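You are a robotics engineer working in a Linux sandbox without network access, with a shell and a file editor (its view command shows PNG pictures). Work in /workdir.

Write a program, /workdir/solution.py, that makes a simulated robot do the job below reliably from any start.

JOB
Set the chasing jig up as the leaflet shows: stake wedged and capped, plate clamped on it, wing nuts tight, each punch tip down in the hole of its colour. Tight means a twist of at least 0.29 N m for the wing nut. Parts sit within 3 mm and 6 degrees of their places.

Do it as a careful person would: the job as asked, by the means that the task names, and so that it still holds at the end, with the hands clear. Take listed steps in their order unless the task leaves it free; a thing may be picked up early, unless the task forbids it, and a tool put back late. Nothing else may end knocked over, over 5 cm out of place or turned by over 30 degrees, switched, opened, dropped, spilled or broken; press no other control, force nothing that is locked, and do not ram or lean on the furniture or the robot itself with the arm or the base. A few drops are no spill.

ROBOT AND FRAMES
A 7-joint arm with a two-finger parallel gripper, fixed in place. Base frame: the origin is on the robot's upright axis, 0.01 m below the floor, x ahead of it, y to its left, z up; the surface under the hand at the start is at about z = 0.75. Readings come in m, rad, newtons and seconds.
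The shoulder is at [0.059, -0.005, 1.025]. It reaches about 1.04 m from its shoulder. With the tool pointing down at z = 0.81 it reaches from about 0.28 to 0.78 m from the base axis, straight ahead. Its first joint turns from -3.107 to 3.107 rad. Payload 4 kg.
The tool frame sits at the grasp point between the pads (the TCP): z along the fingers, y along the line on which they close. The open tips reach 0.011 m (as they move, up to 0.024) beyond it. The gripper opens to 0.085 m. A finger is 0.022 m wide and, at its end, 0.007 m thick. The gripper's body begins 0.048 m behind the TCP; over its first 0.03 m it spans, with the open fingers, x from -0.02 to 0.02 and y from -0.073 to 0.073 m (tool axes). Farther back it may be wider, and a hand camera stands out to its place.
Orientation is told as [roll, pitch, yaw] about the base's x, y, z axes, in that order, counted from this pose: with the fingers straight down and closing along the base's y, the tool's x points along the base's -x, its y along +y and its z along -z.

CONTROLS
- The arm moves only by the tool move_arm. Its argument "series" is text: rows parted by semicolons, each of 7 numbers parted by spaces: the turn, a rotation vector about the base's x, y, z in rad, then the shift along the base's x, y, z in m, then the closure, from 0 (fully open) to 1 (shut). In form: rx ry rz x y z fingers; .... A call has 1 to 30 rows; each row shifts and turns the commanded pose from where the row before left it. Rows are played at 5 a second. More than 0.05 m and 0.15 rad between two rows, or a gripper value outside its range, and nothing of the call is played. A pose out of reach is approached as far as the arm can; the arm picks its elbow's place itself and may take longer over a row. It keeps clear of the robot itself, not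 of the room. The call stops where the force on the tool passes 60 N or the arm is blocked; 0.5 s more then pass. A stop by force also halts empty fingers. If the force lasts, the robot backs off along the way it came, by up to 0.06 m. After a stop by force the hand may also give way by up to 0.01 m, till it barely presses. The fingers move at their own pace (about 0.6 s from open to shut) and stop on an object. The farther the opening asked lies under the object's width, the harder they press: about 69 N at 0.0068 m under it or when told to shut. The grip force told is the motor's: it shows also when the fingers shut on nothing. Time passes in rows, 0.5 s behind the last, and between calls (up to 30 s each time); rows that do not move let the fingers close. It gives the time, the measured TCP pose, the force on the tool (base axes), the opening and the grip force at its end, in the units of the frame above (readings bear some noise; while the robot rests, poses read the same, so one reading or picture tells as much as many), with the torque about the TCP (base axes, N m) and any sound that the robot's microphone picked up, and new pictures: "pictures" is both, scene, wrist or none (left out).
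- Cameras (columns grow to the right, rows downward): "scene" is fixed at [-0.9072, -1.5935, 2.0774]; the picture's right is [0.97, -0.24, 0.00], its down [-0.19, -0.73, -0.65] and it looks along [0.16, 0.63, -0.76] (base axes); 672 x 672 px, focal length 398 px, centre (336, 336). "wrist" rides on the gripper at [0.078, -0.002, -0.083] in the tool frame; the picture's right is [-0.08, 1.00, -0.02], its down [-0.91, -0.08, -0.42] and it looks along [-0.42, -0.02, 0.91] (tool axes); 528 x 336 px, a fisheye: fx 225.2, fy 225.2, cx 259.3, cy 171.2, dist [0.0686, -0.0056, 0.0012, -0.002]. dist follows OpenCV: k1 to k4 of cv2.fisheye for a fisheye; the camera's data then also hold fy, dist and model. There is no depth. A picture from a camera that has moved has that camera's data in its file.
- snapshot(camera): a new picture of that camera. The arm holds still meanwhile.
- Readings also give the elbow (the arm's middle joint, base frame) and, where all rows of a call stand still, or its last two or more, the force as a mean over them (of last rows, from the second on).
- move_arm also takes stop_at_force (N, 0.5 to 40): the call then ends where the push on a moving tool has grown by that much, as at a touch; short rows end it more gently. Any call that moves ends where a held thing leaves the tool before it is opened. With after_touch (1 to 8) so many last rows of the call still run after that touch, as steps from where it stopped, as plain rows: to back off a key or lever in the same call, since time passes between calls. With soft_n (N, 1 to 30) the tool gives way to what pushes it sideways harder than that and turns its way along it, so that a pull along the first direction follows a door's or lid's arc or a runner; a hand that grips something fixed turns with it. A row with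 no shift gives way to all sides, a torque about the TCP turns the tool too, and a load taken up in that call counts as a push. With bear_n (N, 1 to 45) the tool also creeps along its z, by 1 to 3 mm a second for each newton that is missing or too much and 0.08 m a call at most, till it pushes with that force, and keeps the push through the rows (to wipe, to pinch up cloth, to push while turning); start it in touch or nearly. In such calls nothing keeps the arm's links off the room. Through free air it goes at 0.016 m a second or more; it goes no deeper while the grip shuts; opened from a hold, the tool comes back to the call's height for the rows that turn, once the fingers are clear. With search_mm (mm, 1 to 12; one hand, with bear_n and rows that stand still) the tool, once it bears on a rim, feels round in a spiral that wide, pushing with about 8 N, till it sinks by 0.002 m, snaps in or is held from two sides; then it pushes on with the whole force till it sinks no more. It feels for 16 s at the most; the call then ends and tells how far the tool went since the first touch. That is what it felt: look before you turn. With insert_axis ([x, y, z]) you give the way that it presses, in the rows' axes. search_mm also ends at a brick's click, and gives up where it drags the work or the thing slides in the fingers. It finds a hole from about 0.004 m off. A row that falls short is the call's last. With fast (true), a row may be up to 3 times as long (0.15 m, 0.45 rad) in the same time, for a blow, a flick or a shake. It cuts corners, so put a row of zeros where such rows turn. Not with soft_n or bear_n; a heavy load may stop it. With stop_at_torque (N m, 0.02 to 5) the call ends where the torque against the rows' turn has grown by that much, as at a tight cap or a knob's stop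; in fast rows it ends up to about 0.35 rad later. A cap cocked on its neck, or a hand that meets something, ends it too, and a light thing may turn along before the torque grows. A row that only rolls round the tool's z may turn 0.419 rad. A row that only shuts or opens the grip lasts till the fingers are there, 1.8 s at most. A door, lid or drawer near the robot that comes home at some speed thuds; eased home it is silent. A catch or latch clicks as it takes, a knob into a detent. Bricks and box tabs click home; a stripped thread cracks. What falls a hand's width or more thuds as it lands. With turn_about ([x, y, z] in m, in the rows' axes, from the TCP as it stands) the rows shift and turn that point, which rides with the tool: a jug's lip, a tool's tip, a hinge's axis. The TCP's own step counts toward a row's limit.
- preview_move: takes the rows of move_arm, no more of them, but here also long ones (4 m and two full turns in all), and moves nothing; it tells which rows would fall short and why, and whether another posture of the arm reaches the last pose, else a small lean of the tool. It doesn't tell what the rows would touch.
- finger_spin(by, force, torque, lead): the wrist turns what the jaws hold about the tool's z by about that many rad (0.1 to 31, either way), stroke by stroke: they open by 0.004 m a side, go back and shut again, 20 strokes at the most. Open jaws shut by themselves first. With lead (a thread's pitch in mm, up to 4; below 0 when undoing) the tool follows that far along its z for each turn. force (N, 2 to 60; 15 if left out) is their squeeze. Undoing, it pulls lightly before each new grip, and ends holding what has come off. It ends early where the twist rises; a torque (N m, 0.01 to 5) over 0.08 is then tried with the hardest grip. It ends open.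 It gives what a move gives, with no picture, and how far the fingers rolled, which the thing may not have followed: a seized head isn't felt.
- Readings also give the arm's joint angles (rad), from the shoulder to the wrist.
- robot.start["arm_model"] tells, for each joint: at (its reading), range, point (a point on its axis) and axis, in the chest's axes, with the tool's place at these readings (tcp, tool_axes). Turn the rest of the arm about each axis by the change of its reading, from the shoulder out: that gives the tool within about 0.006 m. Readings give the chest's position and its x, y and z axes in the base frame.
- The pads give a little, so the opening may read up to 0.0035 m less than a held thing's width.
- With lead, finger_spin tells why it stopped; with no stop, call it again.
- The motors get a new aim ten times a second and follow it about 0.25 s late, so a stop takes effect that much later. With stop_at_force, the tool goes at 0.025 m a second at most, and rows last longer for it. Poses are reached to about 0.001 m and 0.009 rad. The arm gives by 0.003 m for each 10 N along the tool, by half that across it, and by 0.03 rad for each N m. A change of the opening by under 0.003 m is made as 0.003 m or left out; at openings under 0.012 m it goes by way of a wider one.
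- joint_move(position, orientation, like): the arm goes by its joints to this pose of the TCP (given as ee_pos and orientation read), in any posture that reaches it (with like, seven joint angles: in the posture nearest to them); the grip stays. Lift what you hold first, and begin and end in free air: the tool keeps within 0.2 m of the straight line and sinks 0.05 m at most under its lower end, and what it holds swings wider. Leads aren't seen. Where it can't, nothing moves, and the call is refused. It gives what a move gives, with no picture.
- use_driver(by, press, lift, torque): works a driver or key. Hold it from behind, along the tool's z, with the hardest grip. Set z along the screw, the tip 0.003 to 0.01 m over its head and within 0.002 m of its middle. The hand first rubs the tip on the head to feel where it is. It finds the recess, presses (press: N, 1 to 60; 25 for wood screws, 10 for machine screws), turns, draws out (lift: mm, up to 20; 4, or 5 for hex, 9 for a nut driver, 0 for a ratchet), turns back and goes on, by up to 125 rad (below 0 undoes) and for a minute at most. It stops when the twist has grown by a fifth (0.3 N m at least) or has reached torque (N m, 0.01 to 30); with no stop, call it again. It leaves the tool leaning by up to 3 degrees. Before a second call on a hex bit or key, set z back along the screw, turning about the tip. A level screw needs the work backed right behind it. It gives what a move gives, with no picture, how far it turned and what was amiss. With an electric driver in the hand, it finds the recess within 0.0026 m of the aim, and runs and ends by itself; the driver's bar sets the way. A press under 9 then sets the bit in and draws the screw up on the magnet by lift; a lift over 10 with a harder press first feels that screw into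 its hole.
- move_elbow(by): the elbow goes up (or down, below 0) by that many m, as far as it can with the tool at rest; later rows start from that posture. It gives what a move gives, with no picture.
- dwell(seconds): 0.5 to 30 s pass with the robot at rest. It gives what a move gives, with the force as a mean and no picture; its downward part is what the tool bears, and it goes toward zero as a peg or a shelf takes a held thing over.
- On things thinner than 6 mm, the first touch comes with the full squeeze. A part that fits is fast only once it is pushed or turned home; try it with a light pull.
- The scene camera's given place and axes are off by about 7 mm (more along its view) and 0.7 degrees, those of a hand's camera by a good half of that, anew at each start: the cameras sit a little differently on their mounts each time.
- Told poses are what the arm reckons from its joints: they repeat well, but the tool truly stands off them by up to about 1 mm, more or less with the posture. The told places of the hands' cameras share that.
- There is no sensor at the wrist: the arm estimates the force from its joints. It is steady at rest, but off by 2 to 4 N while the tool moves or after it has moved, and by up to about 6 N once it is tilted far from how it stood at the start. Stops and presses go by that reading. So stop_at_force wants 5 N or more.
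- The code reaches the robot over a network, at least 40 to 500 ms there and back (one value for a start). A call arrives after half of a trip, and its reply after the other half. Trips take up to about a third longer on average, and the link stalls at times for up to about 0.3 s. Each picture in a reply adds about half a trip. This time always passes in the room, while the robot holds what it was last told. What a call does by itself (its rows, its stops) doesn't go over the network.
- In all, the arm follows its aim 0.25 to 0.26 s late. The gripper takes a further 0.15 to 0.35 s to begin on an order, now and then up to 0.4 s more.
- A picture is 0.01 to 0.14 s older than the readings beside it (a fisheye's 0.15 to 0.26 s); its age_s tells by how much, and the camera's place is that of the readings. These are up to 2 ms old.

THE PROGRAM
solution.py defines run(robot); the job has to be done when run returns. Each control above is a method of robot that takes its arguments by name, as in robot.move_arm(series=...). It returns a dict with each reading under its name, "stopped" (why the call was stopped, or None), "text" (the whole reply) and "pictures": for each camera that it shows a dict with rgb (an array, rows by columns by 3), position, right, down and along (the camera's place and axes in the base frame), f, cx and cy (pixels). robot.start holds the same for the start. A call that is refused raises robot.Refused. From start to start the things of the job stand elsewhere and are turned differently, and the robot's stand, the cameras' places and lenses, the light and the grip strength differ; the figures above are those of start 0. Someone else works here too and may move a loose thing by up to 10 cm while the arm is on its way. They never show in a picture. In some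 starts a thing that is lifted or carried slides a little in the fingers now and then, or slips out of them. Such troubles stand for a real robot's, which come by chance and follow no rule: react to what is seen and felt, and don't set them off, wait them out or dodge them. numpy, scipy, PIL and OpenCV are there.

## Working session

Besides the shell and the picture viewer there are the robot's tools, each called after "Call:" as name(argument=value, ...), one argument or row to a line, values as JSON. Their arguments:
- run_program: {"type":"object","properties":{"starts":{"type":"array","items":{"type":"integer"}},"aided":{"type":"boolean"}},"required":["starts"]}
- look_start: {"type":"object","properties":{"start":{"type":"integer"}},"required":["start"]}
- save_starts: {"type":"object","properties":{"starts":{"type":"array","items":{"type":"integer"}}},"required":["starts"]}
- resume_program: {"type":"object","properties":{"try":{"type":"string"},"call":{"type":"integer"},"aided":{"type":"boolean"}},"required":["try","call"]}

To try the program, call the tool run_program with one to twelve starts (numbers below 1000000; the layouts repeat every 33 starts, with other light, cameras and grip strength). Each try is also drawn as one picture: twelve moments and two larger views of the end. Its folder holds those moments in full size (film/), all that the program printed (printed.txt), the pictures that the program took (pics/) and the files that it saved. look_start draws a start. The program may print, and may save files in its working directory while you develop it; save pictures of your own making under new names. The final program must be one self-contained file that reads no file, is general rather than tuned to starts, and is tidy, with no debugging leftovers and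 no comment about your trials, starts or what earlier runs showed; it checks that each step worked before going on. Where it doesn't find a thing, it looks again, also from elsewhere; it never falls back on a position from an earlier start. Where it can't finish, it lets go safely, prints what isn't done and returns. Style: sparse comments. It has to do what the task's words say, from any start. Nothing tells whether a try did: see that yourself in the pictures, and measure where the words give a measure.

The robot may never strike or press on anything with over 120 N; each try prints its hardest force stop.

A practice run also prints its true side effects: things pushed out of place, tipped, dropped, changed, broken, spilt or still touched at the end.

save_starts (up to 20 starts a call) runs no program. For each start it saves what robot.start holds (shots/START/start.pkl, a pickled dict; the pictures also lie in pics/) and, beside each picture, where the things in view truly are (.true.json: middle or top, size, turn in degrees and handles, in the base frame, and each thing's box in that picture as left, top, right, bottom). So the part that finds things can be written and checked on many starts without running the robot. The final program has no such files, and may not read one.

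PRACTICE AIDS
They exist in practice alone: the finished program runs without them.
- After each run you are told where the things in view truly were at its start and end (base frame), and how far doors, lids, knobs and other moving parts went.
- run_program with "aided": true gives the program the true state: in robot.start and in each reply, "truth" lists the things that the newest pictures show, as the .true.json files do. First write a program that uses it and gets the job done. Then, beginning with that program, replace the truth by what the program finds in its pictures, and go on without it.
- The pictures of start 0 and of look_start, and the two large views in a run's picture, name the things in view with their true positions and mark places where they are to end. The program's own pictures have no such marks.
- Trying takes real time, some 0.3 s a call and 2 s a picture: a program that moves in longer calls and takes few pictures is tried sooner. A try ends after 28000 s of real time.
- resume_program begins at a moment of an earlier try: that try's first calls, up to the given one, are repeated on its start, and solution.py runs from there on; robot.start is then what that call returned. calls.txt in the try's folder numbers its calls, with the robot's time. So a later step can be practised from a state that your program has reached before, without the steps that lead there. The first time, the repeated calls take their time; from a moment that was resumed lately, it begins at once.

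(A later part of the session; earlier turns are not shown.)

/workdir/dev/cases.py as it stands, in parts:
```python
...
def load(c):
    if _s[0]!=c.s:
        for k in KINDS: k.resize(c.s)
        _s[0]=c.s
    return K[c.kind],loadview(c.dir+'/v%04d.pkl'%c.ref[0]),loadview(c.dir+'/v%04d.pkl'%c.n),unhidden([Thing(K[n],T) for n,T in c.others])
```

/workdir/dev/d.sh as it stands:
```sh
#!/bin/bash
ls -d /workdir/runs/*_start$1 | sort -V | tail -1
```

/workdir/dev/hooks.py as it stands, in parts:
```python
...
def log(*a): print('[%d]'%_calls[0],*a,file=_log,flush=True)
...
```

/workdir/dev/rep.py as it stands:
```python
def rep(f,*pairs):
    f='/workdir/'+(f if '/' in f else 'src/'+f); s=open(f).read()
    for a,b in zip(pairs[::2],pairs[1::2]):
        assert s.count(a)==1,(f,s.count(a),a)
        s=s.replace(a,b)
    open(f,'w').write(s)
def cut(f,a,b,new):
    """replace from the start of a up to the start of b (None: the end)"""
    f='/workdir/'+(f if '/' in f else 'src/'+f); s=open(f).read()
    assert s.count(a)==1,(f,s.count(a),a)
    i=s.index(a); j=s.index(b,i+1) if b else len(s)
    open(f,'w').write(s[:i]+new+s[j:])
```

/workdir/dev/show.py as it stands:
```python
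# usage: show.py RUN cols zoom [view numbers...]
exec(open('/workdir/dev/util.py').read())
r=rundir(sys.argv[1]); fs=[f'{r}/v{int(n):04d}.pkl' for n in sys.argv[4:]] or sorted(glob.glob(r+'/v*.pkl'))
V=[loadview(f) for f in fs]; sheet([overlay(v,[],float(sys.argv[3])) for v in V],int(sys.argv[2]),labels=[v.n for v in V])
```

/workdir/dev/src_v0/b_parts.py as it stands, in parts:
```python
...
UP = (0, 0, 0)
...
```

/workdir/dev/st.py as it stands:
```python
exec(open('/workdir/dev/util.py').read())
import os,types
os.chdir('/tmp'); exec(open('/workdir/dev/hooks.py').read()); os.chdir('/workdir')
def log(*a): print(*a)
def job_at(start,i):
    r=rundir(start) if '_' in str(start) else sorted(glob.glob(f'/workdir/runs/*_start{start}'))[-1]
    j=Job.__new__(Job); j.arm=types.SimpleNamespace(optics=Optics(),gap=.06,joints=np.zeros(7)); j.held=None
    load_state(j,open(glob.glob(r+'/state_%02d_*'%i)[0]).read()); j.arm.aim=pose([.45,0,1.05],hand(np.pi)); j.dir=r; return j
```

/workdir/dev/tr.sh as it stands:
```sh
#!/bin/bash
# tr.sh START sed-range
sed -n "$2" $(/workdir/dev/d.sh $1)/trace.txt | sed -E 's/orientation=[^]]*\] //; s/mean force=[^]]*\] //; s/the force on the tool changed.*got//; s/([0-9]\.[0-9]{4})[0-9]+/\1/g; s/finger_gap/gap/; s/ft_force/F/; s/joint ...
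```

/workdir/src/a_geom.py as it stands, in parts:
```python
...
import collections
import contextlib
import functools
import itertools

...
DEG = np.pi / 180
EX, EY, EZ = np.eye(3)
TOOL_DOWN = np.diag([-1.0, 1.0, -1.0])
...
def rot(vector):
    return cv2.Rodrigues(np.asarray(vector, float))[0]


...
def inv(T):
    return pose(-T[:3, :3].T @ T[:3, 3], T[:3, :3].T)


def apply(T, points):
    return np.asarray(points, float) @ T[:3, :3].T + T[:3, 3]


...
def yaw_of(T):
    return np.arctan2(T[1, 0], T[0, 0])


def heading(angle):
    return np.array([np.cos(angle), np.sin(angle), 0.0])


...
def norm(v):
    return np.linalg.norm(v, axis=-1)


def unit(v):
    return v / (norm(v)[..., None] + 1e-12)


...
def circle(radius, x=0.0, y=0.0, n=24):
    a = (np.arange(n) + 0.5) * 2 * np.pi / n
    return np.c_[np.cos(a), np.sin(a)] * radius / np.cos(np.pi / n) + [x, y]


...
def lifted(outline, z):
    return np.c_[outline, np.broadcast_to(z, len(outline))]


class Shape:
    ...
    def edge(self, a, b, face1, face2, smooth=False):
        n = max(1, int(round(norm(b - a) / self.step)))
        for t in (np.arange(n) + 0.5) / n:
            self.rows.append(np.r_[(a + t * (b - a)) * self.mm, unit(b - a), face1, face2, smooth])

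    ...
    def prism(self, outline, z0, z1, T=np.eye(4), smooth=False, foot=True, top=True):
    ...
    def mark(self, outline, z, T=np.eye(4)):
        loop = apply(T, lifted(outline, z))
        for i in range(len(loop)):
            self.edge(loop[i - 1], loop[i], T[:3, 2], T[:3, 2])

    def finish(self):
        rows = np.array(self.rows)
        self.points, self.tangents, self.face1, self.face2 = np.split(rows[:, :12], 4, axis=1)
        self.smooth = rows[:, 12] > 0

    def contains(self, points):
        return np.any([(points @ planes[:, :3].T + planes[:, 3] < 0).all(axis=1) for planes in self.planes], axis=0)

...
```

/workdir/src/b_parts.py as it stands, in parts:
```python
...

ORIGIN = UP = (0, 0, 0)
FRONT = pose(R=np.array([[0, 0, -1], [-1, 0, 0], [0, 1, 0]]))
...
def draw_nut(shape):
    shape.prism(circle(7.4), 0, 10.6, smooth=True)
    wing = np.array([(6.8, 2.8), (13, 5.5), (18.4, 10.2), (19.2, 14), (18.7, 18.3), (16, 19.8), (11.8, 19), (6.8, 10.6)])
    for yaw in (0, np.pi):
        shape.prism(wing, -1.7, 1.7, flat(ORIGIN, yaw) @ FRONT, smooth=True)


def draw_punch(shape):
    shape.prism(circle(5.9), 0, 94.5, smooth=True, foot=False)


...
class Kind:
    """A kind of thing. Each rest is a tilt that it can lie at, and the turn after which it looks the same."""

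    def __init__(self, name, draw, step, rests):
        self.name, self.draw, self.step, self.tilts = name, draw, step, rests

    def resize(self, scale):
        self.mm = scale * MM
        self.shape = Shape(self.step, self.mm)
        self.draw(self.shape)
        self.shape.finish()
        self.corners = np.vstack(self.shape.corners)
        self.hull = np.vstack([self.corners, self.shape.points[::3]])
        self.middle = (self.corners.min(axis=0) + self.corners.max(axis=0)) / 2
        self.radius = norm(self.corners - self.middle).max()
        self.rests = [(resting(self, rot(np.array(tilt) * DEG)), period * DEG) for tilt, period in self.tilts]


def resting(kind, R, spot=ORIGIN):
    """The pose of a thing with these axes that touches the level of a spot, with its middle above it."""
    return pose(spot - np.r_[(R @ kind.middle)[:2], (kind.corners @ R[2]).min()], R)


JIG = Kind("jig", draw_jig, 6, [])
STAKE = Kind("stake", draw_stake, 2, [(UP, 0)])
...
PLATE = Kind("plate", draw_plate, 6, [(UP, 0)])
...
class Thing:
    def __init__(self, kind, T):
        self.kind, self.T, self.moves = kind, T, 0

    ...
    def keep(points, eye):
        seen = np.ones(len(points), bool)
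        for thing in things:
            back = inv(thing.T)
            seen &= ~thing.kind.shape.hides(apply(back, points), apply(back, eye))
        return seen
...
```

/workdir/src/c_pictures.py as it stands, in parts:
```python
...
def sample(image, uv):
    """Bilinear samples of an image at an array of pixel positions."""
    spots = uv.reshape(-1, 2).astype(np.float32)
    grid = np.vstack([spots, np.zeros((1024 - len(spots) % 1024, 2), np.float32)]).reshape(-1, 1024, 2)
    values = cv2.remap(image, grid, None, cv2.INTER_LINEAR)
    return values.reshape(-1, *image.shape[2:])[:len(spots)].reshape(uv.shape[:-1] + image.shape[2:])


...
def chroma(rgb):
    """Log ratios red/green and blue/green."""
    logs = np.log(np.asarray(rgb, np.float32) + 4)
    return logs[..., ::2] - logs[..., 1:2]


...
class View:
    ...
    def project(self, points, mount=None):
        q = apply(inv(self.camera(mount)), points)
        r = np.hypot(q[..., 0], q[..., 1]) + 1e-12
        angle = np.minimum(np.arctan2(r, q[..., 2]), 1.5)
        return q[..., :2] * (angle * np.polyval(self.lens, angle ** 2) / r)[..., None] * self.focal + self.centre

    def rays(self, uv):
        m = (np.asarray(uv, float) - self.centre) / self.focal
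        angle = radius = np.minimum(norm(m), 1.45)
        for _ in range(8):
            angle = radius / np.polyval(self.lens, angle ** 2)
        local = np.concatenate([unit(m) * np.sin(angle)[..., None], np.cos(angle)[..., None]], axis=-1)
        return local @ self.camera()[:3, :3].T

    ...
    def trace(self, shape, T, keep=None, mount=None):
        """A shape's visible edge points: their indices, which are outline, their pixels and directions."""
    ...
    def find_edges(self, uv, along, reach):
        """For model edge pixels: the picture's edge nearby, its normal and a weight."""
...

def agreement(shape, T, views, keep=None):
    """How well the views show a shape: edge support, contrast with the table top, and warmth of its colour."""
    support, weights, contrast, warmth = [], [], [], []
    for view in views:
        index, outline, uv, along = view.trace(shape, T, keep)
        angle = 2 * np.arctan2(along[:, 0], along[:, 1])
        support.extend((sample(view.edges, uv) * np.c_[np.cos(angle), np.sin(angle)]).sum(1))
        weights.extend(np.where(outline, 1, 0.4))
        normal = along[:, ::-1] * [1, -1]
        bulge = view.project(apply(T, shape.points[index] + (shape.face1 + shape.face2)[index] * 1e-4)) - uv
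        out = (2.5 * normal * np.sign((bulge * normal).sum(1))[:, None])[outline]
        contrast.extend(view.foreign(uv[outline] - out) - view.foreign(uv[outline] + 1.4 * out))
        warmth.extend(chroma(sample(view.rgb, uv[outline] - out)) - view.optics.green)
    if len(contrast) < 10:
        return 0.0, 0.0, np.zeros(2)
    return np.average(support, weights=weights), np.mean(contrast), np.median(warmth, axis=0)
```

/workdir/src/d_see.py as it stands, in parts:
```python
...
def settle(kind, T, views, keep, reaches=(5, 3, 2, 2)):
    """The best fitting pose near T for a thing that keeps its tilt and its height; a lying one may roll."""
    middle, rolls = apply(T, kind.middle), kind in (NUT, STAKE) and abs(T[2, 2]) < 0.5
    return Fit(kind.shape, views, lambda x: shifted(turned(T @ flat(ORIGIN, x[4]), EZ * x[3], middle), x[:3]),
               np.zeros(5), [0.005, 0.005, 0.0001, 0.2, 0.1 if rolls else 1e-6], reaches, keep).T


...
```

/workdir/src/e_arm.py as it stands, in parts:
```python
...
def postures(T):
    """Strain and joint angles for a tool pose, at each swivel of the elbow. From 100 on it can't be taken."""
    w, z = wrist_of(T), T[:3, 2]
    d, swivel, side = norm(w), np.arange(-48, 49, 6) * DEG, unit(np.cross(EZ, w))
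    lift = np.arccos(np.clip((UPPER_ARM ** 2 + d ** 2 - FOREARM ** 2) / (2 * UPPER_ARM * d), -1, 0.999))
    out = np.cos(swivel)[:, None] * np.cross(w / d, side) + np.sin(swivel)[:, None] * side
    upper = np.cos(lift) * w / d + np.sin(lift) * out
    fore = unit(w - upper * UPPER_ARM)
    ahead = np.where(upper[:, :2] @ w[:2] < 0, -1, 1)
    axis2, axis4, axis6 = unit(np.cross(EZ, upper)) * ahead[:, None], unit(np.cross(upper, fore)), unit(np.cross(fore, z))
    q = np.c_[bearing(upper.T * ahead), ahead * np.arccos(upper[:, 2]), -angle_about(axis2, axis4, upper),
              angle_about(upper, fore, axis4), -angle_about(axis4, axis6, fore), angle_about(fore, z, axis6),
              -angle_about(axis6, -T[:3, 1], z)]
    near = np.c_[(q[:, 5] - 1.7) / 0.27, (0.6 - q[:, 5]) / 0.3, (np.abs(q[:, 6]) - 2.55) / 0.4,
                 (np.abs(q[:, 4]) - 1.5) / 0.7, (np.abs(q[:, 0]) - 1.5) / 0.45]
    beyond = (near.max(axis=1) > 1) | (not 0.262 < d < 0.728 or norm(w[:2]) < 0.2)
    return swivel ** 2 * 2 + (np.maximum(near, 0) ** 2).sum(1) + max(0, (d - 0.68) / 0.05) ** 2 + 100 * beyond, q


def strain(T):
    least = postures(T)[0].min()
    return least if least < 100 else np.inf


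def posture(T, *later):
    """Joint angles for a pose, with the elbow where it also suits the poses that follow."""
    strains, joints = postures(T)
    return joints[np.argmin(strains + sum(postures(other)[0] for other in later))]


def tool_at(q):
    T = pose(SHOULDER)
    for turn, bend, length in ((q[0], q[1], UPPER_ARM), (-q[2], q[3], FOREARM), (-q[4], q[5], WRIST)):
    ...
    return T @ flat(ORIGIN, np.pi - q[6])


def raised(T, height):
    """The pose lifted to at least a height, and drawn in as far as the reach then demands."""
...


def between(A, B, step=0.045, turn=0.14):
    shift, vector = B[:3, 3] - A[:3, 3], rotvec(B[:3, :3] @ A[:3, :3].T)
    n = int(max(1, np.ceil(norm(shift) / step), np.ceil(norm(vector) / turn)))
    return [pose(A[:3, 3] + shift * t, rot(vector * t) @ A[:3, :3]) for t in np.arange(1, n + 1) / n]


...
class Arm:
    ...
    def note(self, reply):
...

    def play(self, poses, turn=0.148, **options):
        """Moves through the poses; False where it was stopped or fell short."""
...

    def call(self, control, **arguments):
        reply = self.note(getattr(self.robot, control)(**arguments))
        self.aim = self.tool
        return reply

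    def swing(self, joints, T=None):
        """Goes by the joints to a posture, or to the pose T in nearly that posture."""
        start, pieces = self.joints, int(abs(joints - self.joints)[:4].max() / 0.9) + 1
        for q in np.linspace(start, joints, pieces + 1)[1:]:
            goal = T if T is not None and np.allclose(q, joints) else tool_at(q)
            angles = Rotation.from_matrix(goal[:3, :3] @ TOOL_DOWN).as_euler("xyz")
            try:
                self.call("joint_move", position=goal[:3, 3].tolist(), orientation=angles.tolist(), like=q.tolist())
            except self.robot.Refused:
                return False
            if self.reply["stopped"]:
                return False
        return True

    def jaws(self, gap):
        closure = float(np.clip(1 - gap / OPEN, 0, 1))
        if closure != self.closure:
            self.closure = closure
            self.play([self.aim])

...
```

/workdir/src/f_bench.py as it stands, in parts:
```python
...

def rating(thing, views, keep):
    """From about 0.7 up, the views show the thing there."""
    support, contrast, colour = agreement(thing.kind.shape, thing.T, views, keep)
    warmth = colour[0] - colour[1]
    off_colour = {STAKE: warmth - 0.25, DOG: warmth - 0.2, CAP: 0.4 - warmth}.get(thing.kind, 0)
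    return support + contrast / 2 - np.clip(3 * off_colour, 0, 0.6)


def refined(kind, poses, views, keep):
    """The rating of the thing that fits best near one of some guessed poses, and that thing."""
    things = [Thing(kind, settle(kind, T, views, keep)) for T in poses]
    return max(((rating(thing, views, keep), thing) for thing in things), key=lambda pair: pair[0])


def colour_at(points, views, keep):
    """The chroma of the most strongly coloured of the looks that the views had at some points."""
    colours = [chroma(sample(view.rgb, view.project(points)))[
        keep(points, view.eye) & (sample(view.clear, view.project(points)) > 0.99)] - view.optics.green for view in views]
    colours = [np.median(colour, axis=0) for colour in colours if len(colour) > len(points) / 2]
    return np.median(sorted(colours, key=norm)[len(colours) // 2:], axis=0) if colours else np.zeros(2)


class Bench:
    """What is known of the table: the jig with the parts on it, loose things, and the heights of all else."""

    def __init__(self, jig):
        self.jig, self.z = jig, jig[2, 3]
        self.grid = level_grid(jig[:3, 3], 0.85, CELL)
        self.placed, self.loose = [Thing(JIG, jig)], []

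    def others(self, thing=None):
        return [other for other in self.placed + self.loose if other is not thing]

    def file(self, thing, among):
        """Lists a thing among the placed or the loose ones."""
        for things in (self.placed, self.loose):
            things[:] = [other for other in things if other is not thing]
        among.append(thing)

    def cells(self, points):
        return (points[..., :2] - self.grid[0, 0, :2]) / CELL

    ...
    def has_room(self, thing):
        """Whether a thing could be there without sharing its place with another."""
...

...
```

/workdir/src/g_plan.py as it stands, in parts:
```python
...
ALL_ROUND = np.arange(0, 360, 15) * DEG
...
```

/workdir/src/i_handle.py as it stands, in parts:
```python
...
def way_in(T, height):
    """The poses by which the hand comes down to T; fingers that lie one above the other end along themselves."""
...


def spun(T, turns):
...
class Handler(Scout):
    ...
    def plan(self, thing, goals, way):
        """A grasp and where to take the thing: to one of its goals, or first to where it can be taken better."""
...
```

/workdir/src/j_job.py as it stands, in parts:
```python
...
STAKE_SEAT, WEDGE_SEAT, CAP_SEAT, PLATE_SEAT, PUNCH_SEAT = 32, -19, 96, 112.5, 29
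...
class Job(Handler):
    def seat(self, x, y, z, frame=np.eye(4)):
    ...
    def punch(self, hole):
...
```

```bash
cd /workdir && awk -F'[][]' '$2>=119 && $2<=140' runs/029_start3/log.txt | cut -c1-130; dev/tr.sh 3 '128,133p' 330; awk -F'[][]' '$2>=123 && $2<=176' runs/029_start7/log.txt | cut -c1-130;  dev/tr.sh 7 '133,135p;152,153p' 420; cat > /tmp/a.py <<'E'
exec(open('/workdir/dev/st.py').read())
for r in ('29_3','29_7'):
    j=job_at(r,4); j.shunned=[]
    p=[t for t in j.bench.loose if t.kind is PLATE][0]; goals=spun(j.seat(0,0,PLATE_SEAT),ALL_ROUND)
    print(p.middle,j.bench.jig[:3,3],yaw_of(j.bench.jig)/DEG)
    for i in range(3):
        g,T,f=j.plan(p,goals,-EZ); H=way_in(g.tool,.04)[0]; print(H[:3,3],H[:3,2],posture(H,g.tool),strain(H)); j.shunned.append(H)
E
python3 /tmp/a.py; python3 dev/show.py 29_3 1 1.5 123
```

```text
[119] confirm cap 0.75 [-0.9  0.8 -0. ] | err [-0.1 -0.3  0.6] yaw -11.3 tilt 0 
[119] ===== plate on t 273.5 cpu 24
[123] inspect plate 1.25 | err [ 0.4 -0.   0.5] yaw -30.4 tilt 0 
[123] plan plate 4.89
[124] TROUBLE the way was not free
[126] inspect plate 1.28 | err [ 0.4 -0.3  0.5] yaw -30.4 tilt 0 
[126] plan plate 4.89
[127] TROUBLE the way was not free
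[129] inspect plate 1.29 | err [ 0.2 -0.1  0.5] yaw -30.4 tilt 0 
[129] plan plate 4.94
[132] hover plate 1.22 [-0.8 -0.9  0. ] | err [-0.6 -1.   0.5] yaw -30.0 tilt 0 
[134] gripped plate 0.7 46.1 lean 49
[140] plate | err [2.  0.1 0.3] yaw -30.3 tilt 0  0.0021 [-0.8207  0.4594 -0.3399]
128 joint_move {'position': [0.1501, 0.4755, 0.8843], 'orientation': [0.0, 0.1745, 0.0], 'like': [1.2770, 0.6073, 1.3868e-16, 1.5785, -0.1968, 1.0154, 1.9735]} -> ee_pos=[0.1503, 0.4757, 0.8845] F=[-0.1, -1.6, 1.5] torque=[0.21, -0.12, -0.06] gap=0.0707 g=0.1 q=[1.243, 0.607, -0.045, 1.578, -0.169, 1.011, 1.957]
129 move_arm {'pictures': 'wrist', 'n': 1, 'd': [0.0, 0.0, 0.0], 'g': 71.1} -> ee_pos=[0.1502, 0.4756, 0.8846] F=[-0.1, -1.5, 1.5] torque=[0.2, -0.12, -0.07] gap=0.0707 g=0.1 q=[1.244, 0.607, -0.045, 1.58, -0.169, 1.009, 1.955] joints allow=[5.236, -2.094]
130 joint_move {'position': [0.0013, 0.4302, 0.8209], 'orientation': [-0.8377, 0.0, 2.1226], 'like': [1.7938, 0.9063, -0.6881, 2.0212, 1.3986, 1.4056, 1.8439]} -> ee_pos=[0.0011, 0.4301, 0.8209] F=[2.2, -1.2, -0.2] torque=[0.2, 0.16, 0.35] gap=0.0707 g=0.0 q=[1.808, 0.918, -0.665, 2.004, 1.403, 1.391, 1.843]
131 move_arm {'n': 1, 'd': [0.0, 0.0, 0.0], 'g': 19.7} -> ee_pos=[0.0012, 0.43, 0.8207] F=[2.2, -1.2, -0.2] torque=[0.19, 0.16, 0.37] gap=0.0195 g=0.2 q=[1.808, 0.918, -0.665, 2.004, 1.403, 1.391, 1.843] joints allow=[2.793, -1.222]
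132 move_arm {'pictures': 'wrist', 'n': 1, 'd': [0.0, 0.0, 0.0], 'g': 19.7} -> ee_pos=[0.0011, 0.43, 0.8207] F=[2.2, -1.2, -0.3] torque=[0.2, 0.15, 0.35] gap=0.0195 g=0.0 q=[1.808, 0.918, -0.665, 2.004, 1.403, 1.391, 1.843] joints allow=[2.793, -1.222]
133 move_arm {'stop_at_force': 9, 'n': 2, 'd': [15.6, 9.4, -56.7], 'g': 19.7} -> ee_pos=[0.017, 0.4392, 0.7645] F=[-0.7, -1.2, -0.4] torque=[-0.04, -0.21, 0.15] gap=0.0195 g=0.0 q=[1.808, 1.045, -0.59, 2.002, 1.524, 1.347, 1.754] joints allow=[4.712, -1.222]
[123] confirm cap 0.81 [ 0.5  1.2 -0. ] | err [-0.7 -0.4  0.8] yaw 22.5 tilt 0 
[123] ===== plate on t 282.1 cpu 24
[127] inspect plate 1.28 | err [ 0.1 -0.3  0.4] yaw 20.7 tilt 0 
[127] plan plate 4.06
[130] hover plate 0.88 [-0.9  1.  -0. ] | err [-0.8  0.7  0.4] yaw 20.4 tilt 0 
[133] gripped plate 0.7 62.4 lean 49
[135] TROUBLE the way was not free
[145] inspect plate 1.2 | err [-0.4 -0.   0.4] yaw 19.7 tilt 0 
[145] plan plate 4.05
[148] hover plate 1.12 [-1.4  0.2  0. ] | err [-1.8  0.2  0.4] yaw 19.6 tilt 0 
[151] gripped plate 0.7 62.8 lean 49
[154] TROUBLE the way was not free
[163] inspect plate 1.19 | err [0.6 0.  0.4] yaw 18.7 tilt 0 
[163] plan plate 4.35
[166] hover plate 1.13 [-1.7  0.2  0. ] | err [-1.1  0.3  0.4] yaw 18.7 tilt 0 
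[169] gripped plate 1.0 63.4 lean 49
[175] plate | err [-0.1 -1.8 -0.5] yaw 17.7 tilt 0  0.0025 [ 0.9364  0.0907 -0.3389]
[176] plate down 0.8 [-1.1 -0.4  2.7]
133 move_arm {'n': 1, 'd': [0.0, 0.0, 0.0], 'g': 0.0} -> ee_pos=[0.1176, 0.5054, 0.7677] F=[-0.9, -0.6, 6.8] torque=[0.13, -0.1, -0.12] gap=0.0047 g=62.4 q=[1.719, 1.232, -0.187, 1.031, 0.731, 1.614, -1.063] joints allow=[1.92, -4.363]
134 move_arm {'n': 2, 'd': [0.0, 0.0, 15.0], 'g': 0.0} -> ee_pos=[0.1173, 0.5061, 0.7825] F=[-1.7, 1.5, 4.3] torque=[-0.06, -0.37, -0.42] gap=0.004 g=61.8 q=[1.717, 1.204, -0.188, 1.038, 0.728, 1.627, -1.049] joints allow=[1.92, -4.363]
135 move_arm {'n': 8, 'd': [0.0, 0.0, 340.0], 'g': 0.0} -> ee_pos=[0.1167, 0.506, 1.0956] F=[0.5, -0.5, -0.4] torque=[0.05, 0.47, -0.19] gap=0.0022 g=60.1 q=[1.923, 0.881, 0.421, 0.682, 0.426, 2.047, -0.415] out of reach=row 8 (row 8: the arm would meet the robot's body; short by 0.025 m and 0.0 rad) joints allow=[0.0, -3.491]
152 move_arm {'n': 2, 'd': [0.0, 0.0, 15.0], 'g': 0.0} -> ee_pos=[0.1206, 0.5046, 0.7821] F=[1.0, -0.7, 4.4] torque=[-0.04, -0.26, -0.35] gap=0.004 g=61.7 q=[1.695, 1.206, -0.232, 1.049, 0.763, 1.635, 2.075] joints allow=[2.094, -1.047]
153 move_arm {'n': 8, 'd': [0.0, 0.0, 320.0], 'g': 0.0} -> ee_pos=[0.1196, 0.5044, 1.1008] F=[0.0, 0.2, 0.0] torque=[0.19, 0.45, -0.44] gap=0.0022 g=59.9 q=[1.923, 0.871, 0.433, 0.684, 0.424, 2.047, 2.74] joints allow=[0.0, -0.349]
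[0.0929 0.4872 0.7434] [0.3009 0.3757 0.7337] 45.698432137096034
plan plate 4.9
[-0.0121  0.5122  0.821 ] [ 0.7229 -0.1722 -0.6691] [ 1.9074  1.1475 -0.3458  1.0508  0.8429  1.7101  2.1056] 1.0185367211242018
plan plate 4.9
[-0.0121  0.5122  0.821 ] [ 0.7229 -0.1722 -0.6691] [ 1.9074  1.1475 -0.3458  1.0508  0.8429  1.7101 -1.036 ] 1.0185367211242018
plan plate 4.94
[0.001  0.4306 0.821 ] [ 0.6329  0.3894 -0.6691] [ 1.7944  0.9067 -0.6879  2.0194  1.3982  1.4059  1.8451] 0.9762085754296672
[0.1963 0.4597 0.7444] [0.3663 0.2986 0.7345] 35.46102174255229
plan plate 4.06
[0.1023 0.5146 0.822 ] [ 0.6416 -0.375  -0.6691] [ 1.7221  1.1594 -0.2288  0.9845  0.7299  1.7196  2.1335] 0.33656588628306117
plan plate 4.06
[0.1023 0.5146 0.822 ] [ 0.6416 -0.375  -0.6691] [ 1.7221  1.1594 -0.2288  0.9845  0.7299  1.7196 -1.0081] 0.336565886283061
plan plate 4.28
[0.0875 0.4603 0.822 ] [ 0.7431 -0.004  -0.6691] [ 1.7425  0.9306 -0.3955  1.6533  1.0476  1.3874 -1.1429] 0.48777152873815127
```

```bash
cd /workdir && cp -r src /tmp/src_029 && cat > /tmp/ed.py <<'E'
exec(open('/workdir/dev/rep.py').read())
rep('a_geom.py','import contextlib\n','import contextlib\nimport copy\n',
'''    def finish(self):''','''    def belt(self, outline, z):
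        loop = lifted(outline, z)
        for i in range(len(loop)):
            side = unit(np.cross(loop[i] - loop[i - 1], EZ))
            self.edge(loop[i - 1], loop[i], side, side)

    def finish(self):''',
'''def heading(angle):''','''def upright(T):
    return T[2, 2] > 0.9


def heading(angle):''')
rep('b_parts.py','ORIGIN = UP = (0, 0, 0)','ORIGIN = (0, 0, 0)',
'''    wing = np.array([(6.8, 2.8)''','''    shape.mark(circle(7.4), 10.6)
    shape.mark(circle(3.3, n=14), 10.6)
    wing = np.array([(6.8, 2.8)''',
'''    shape.prism(circle(5.9), 0, 94.5, smooth=True, foot=False)
''','''    shape.prism(circle(5.9), 0, 94.2, smooth=True, foot=False)
    for z in (65.5, 88.5):
        shape.belt(circle(6.1), z)
''',
'''Each rest is a tilt that it can lie at, and the turn after which it looks the same."""

    def __init__(self, name, draw, step, rests):
        self.name, self.draw, self.step, self.tilts = name, draw, step, rests
''','''A rest is a tilt and a spin that it can lie at, and the turn after which it looks the same."""

    def __init__(self, name, count, draw, step, rests):
        self.name, self.count, self.draw, self.step, self.angles = name, count, draw, step, np.array(rests) * DEG
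''',
'''[(resting(self, rot(np.array(tilt) * DEG)), period * DEG) for tilt, period in self.tilts]''',
'''[(resting(self, rot(EY * tilt) @ rot(EZ * spin)), period) for tilt, spin, period in self.angles]''',
'self.kind, self.T, self.moves = kind, T, 0','self.kind, self.T, self.moves, self.colour = kind, T, 0, None')
cut('b_parts.py','JIG = Kind(','KINDS =','''JIG = Kind("jig", 1, draw_jig, 6, [])
STAKE = Kind("stake", 1, draw_stake, 2, [(0, 0, 0), (74.3, 0, 360), (76.2, 90, 360)])
WEDGE = Kind("wedge", 1, draw_wedge, 3, [(0, 0, 360)])
CAP = Kind("cap", 1, draw_cap, 3, [(0, 0, 0)])
PLATE = Kind("plate", 1, draw_plate, 6, [(0, 0, 0)])
DOG = Kind("dog", 3, draw_dog, 2, [(0, 0, 360)])
NUT = Kind("wing nut", 3, draw_nut, 1.5, [(0, 0, 180), (90, 0, 360), (90, 17, 360), (90, -17, 360), (121, 0, 360)])
PUNCH = Kind("punch", 4, draw_punch, 2, [(90, 0, 360)])
STAND = Kind("punch stand", 1, draw_stand, 6, [(0, 0, 180)])
KEEPER = Kind("keeper", 1, draw_keeper, 6, [(0, 0, 90)])
''')
rep('c_pictures.py','''def agreement(''','''def imprint(shape, T, view):
    """A copy of a shape whose edge points lie exactly where a view shows them."""
    index, _, uv, along = view.trace(shape, T)
    found, _, weight = view.find_edges(uv, along, 2.5)
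    index, found, shape = index[weight > 0.3], found[weight > 0.3], copy.deepcopy(shape)
    distances = norm(apply(T, shape.points[index]) - view.eye)
    shape.points[index] = apply(inv(T), view.eye + view.rays(found) * distances[:, None])
    return shape


def agreement(''')
rep('d_see.py','kind in (NUT, STAKE) and abs(T[2, 2]) < 0.5','kind is NUT and abs(T[2, 2]) < 0.1','a lying one may roll','a lying nut may roll',
'0.1 if rolls else 1e-6','0.03 if rolls else 1e-6')
rep('e_arm.py','(np.abs(q[:, 0]) - 1.5) / 0.45','(np.abs(q[:, 0]) - 1.45) / 0.4',
'''def between(A''','''def above(T, height):
    """The pose lifted to a height, or as near to it as the arm can still hold the tool that way."""
    lifts = (raised(T, z) for z in np.arange(height, T[2, 3], -0.02))
    return next((high for high in lifts if np.isfinite(strain(high))), T)


def between(A''')
cut('e_arm.py','    def swing(','    def jaws(','''    def joint_move(self, T, joints):
        """Gives the reply, or None where the move is refused."""
        angles = Rotation.from_matrix(T[:3, :3] @ TOOL_DOWN).as_euler("xyz")
        with contextlib.suppress(self.robot.Refused):
            self.note(self.robot.joint_move(position=T[:3, 3].tolist(), orientation=angles.tolist(), like=joints.tolist()))
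            self.aim = self.tool
            return self.reply

    def swing(self, joints, T=None):
        """Goes by the joints to a posture, or to the pose T in nearly that posture; from close quarters it starts gently."""
        stops = np.linspace(self.joints, joints, int(abs(joints - self.joints)[:4].max() / 0.9) + 2)
        for a, b in zip(stops, stops[1:]):
            goal = T if T is not None and np.allclose(b, joints) else tool_at(b)
            reply = self.joint_move(goal, b)
            if not reply and self.play([tool_at(a + t * (b - a)) for t in np.linspace(0.03, 0.3, 10)], stop_at_force=15):
                reply = self.joint_move(goal, b)
                log('REFUSED, then', bool(reply), a.round(2), b.round(2))  #D
            if not reply or reply["stopped"]:
                return False
        return True

''')
cut('e_arm.py','    def call(','    def joint_move(','')

cut('f_bench.py','def rating(','def refined(','''def colour_at(points, views, keep):
    """The chroma of the more strongly coloured of the looks that the views had at some points."""
    colours = []
    for view in views:
        uv = view.project(points)
        seen = keep(points, view.eye) & (sample(view.clear, uv) > 0.99)
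        if seen.mean() > 0.5:
            colours.append(np.median(chroma(sample(view.rgb, uv[seen])), axis=0) - view.optics.green)
    return np.median(sorted(colours, key=norm)[len(colours) // 2:], axis=0) if colours else np.zeros(2)


def band_colour(punch, views, keep):
    views = [view for view in views if abs(unit(view.eye - punch.middle) @ punch.T[:3, 2]) < 0.88]
    return colour_at(apply(punch.T, np.outer([69, 72, 75], EZ) * PUNCH.mm), views, keep)


def rating(thing, views, keep):
    """From about 0.7 up, the views show the thing there."""
    support, contrast, colour = agreement(thing.kind.shape, thing.T, views, keep)
    if thing.kind is PUNCH:
        return support + np.clip(norm(band_colour(thing, views, keep)) - 0.35, -0.3, 0.3)
    warmth = colour[0] - colour[1]
    off_colour = {STAKE: warmth - 0.25, DOG: warmth - 0.2, CAP: 0.4 - warmth}.get(thing.kind, 0)
    return support + contrast / 2 - np.clip(3 * off_colour, 0, 0.6)


''')
cut('f_bench.py','''def colour_at(points, views, keep):
    """The chroma of the most''','class Bench','''def has_room(thing, others):
    """Whether a thing could be there without sharing its place with another."""
    points = apply(thing.T, thing.kind.shape.points * 0.8 + thing.kind.middle * 0.2)
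    return not any(other.kind.shape.contains(apply(inv(other.T), points)).mean() > 0.03 for other in others)


''')
E
python3 /tmp/ed.py; ls runs/029_start3/pics | head -5; ls runs/029_start3/film | head -30; head -3 runs/029_start3/calls.txt
```

```text
000_scene.json
000_scene.png
000_wrist.json
000_wrist.png
003_wrist.json
00_0s.png
01_59s.png
02_126s.png
03_205s.png
04_330s.png
05_506s.png
06_694s.png
07_902s.png
08_1113s.png
09_1381s.png
10_1700s.png
11_2099s.png
1 8.3 s joint_move
2 9.3 s move_arm
3 16.8 s joint_move
```

```bash
cd /workdir && cat > dev/moved.py <<'E'
# when did things move without being held
import sys,glob,pickle,numpy as np
np.set_printoptions(precision=3,suppress=True)
for r in sorted(glob.glob('/workdir/runs/%03d_start*'%int(sys.argv[1]))):
    last={}
    for f in sorted(glob.glob(r+'/v*.pkl')):
        d=pickle.load(open(f,'rb')); n=int(f[-8:-4]); tcp=d['tool'][:3,3]
        for t in d['truth'] or []:
            c=np.array(t['centre']); L=last.setdefault(t['name'],[])
            same=[x for x in L if np.linalg.norm(x[0]-c)<.012]
            if same: same[0][1:]=[n,tcp]; same[0][0]=c
            else:
                full=len(L)>=(3 if 'dog' in t['name'] or 'nut' in t['name'] else 1)
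                if full and np.linalg.norm(c-tcp)>.075 and c[2]<.8 and not('plate' in t['name'] and d['gap']<.01):
                    o=min(L,key=lambda x:np.linalg.norm(x[0]-c))
                    print(r[14:],t['name'],'seen',o[1],o[0],'tcp',o[2],'->',n,c,'tilt',t['tilt'],'tcp',tcp)
                L.append([c,n,tcp])
E
python3 dev/moved.py 29 | head -20
```

```text
029_start1 pale wedge seen 81 [0.249 0.725 0.768] tcp [0.225 0.681 0.789] -> 87 [0.249 0.725 0.753] tilt 0 tcp [0.214 0.681 0.84 ]
029_start1 pale wedge seen 102 [0.317 0.271 0.795] tcp [0.279 0.238 0.817] -> 116 [0.389 0.332 0.796] tilt 1 tcp [0.324 0.275 0.859]
029_start1 wing nut seen 259 [0.572 0.149 0.771] tcp [0.573 0.141 0.787] -> 264 [0.575 0.15  0.75 ] tilt 90 tcp [0.577 0.093 0.833]
029_start1 wing nut seen 305 [ 0.639 -0.047  0.773] tcp [ 0.629 -0.063  0.789] -> 311 [ 0.634 -0.056  0.753] tilt 0 tcp [0.618 0.006 0.84 ]
029_start1 wing nut seen 458 [ 0.634 -0.056  0.753] tcp [ 0.633 -0.056  0.774] -> 573 [ 0.638 -0.038  0.75 ] tilt 90 tcp [0.663 0.012 0.835]
029_start1 wing nut seen 580 [ 0.638 -0.038  0.75 ] tcp [ 0.635 -0.024  0.808] -> 587 [ 0.617 -0.041  0.75 ] tilt 121 tcp [ 0.683 -0.006  0.835]
029_start1 wing nut seen 580 [ 0.638 -0.038  0.75 ] tcp [ 0.635 -0.024  0.808] -> 612 [ 0.639 -0.021  0.75 ] tilt 121 tcp [ 0.663 -0.079  0.841]
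029_start3 pale wedge seen 80 [0.217 0.289 0.795] tcp [0.179 0.25  0.812] -> 95 [0.288 0.361 0.791] tilt 2 tcp [0.222 0.293 0.852]
029_start3 wing nut seen 242 [0.483 0.098 0.769] tcp [0.49  0.084 0.783] -> 248 [0.484 0.095 0.744] tilt 0 tcp [0.53  0.061 0.829]
029_start3 wing nut seen 361 [0.521 0.057 0.762] tcp [0.53  0.065 0.78 ] -> 366 [0.518 0.057 0.741] tilt 90 tcp [0.486 0.012 0.823]
029_start3 wing nut seen 556 [ 0.647 -0.002  0.741] tcp [0.637 0.003 0.8  ] -> 563 [0.667 0.004 0.741] tilt 90 tcp [ 0.625 -0.059  0.822]
029_start3 wing nut seen 584 [0.636 0.02  0.76 ] tcp [0.635 0.013 0.775] -> 589 [0.637 0.02  0.741] tilt 90 tcp [ 0.629 -0.04   0.822]
029_start3 wing nut seen 600 [0.638 0.02  0.742] tcp [0.637 0.013 0.759] -> 605 [0.619 0.04  0.741] tilt 90 tcp [0.635 0.08  0.904]
029_start3 wing nut seen 644 [0.589 0.011 0.766] tcp [0.599 0.021 0.785] -> 651 [0.589 0.011 0.744] tilt 0 tcp [ 0.54  -0.025  0.825]
029_start5 round steel stake seen 34 [0.671 0.032 0.787] tcp [ 0.285 -0.255  0.99 ] -> 38 [ 0.664 -0.04   0.768] tilt 75 tcp [ 0.635 -0.009  0.88 ]
029_start7 pale wedge seen 85 [0.267 0.229 0.796] tcp [0.221 0.196 0.813] -> 100 [0.35  0.287 0.793] tilt 1 tcp [0.274 0.231 0.854]
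029_start7 clamp dog seen 228 [0.232 0.253 0.739] tcp [0.233 0.256 0.797] -> 238 [0.224 0.237 0.739] tilt 0 tcp [0.183 0.282 0.81 ]
029_start7 clamp dog seen 289 [ 0.546 -0.19   0.739] tcp [ 0.562 -0.136  0.812] -> 292 [ 0.6   -0.243  0.739] tilt 0 tcp [ 0.545 -0.193  0.801]
029_start7 clamp dog seen 309 [ 0.538 -0.069  0.759] tcp [ 0.539 -0.071  0.776] -> 314 [ 0.539 -0.07   0.739] tilt 0 tcp [ 0.512 -0.02   0.811]
029_start7 wing nut seen 392 [ 0.528 -0.053  0.763] tcp [ 0.526 -0.061  0.779] -> 397 [ 0.531 -0.054  0.742] tilt 90 tcp [ 0.513 -0.108  0.814]
```

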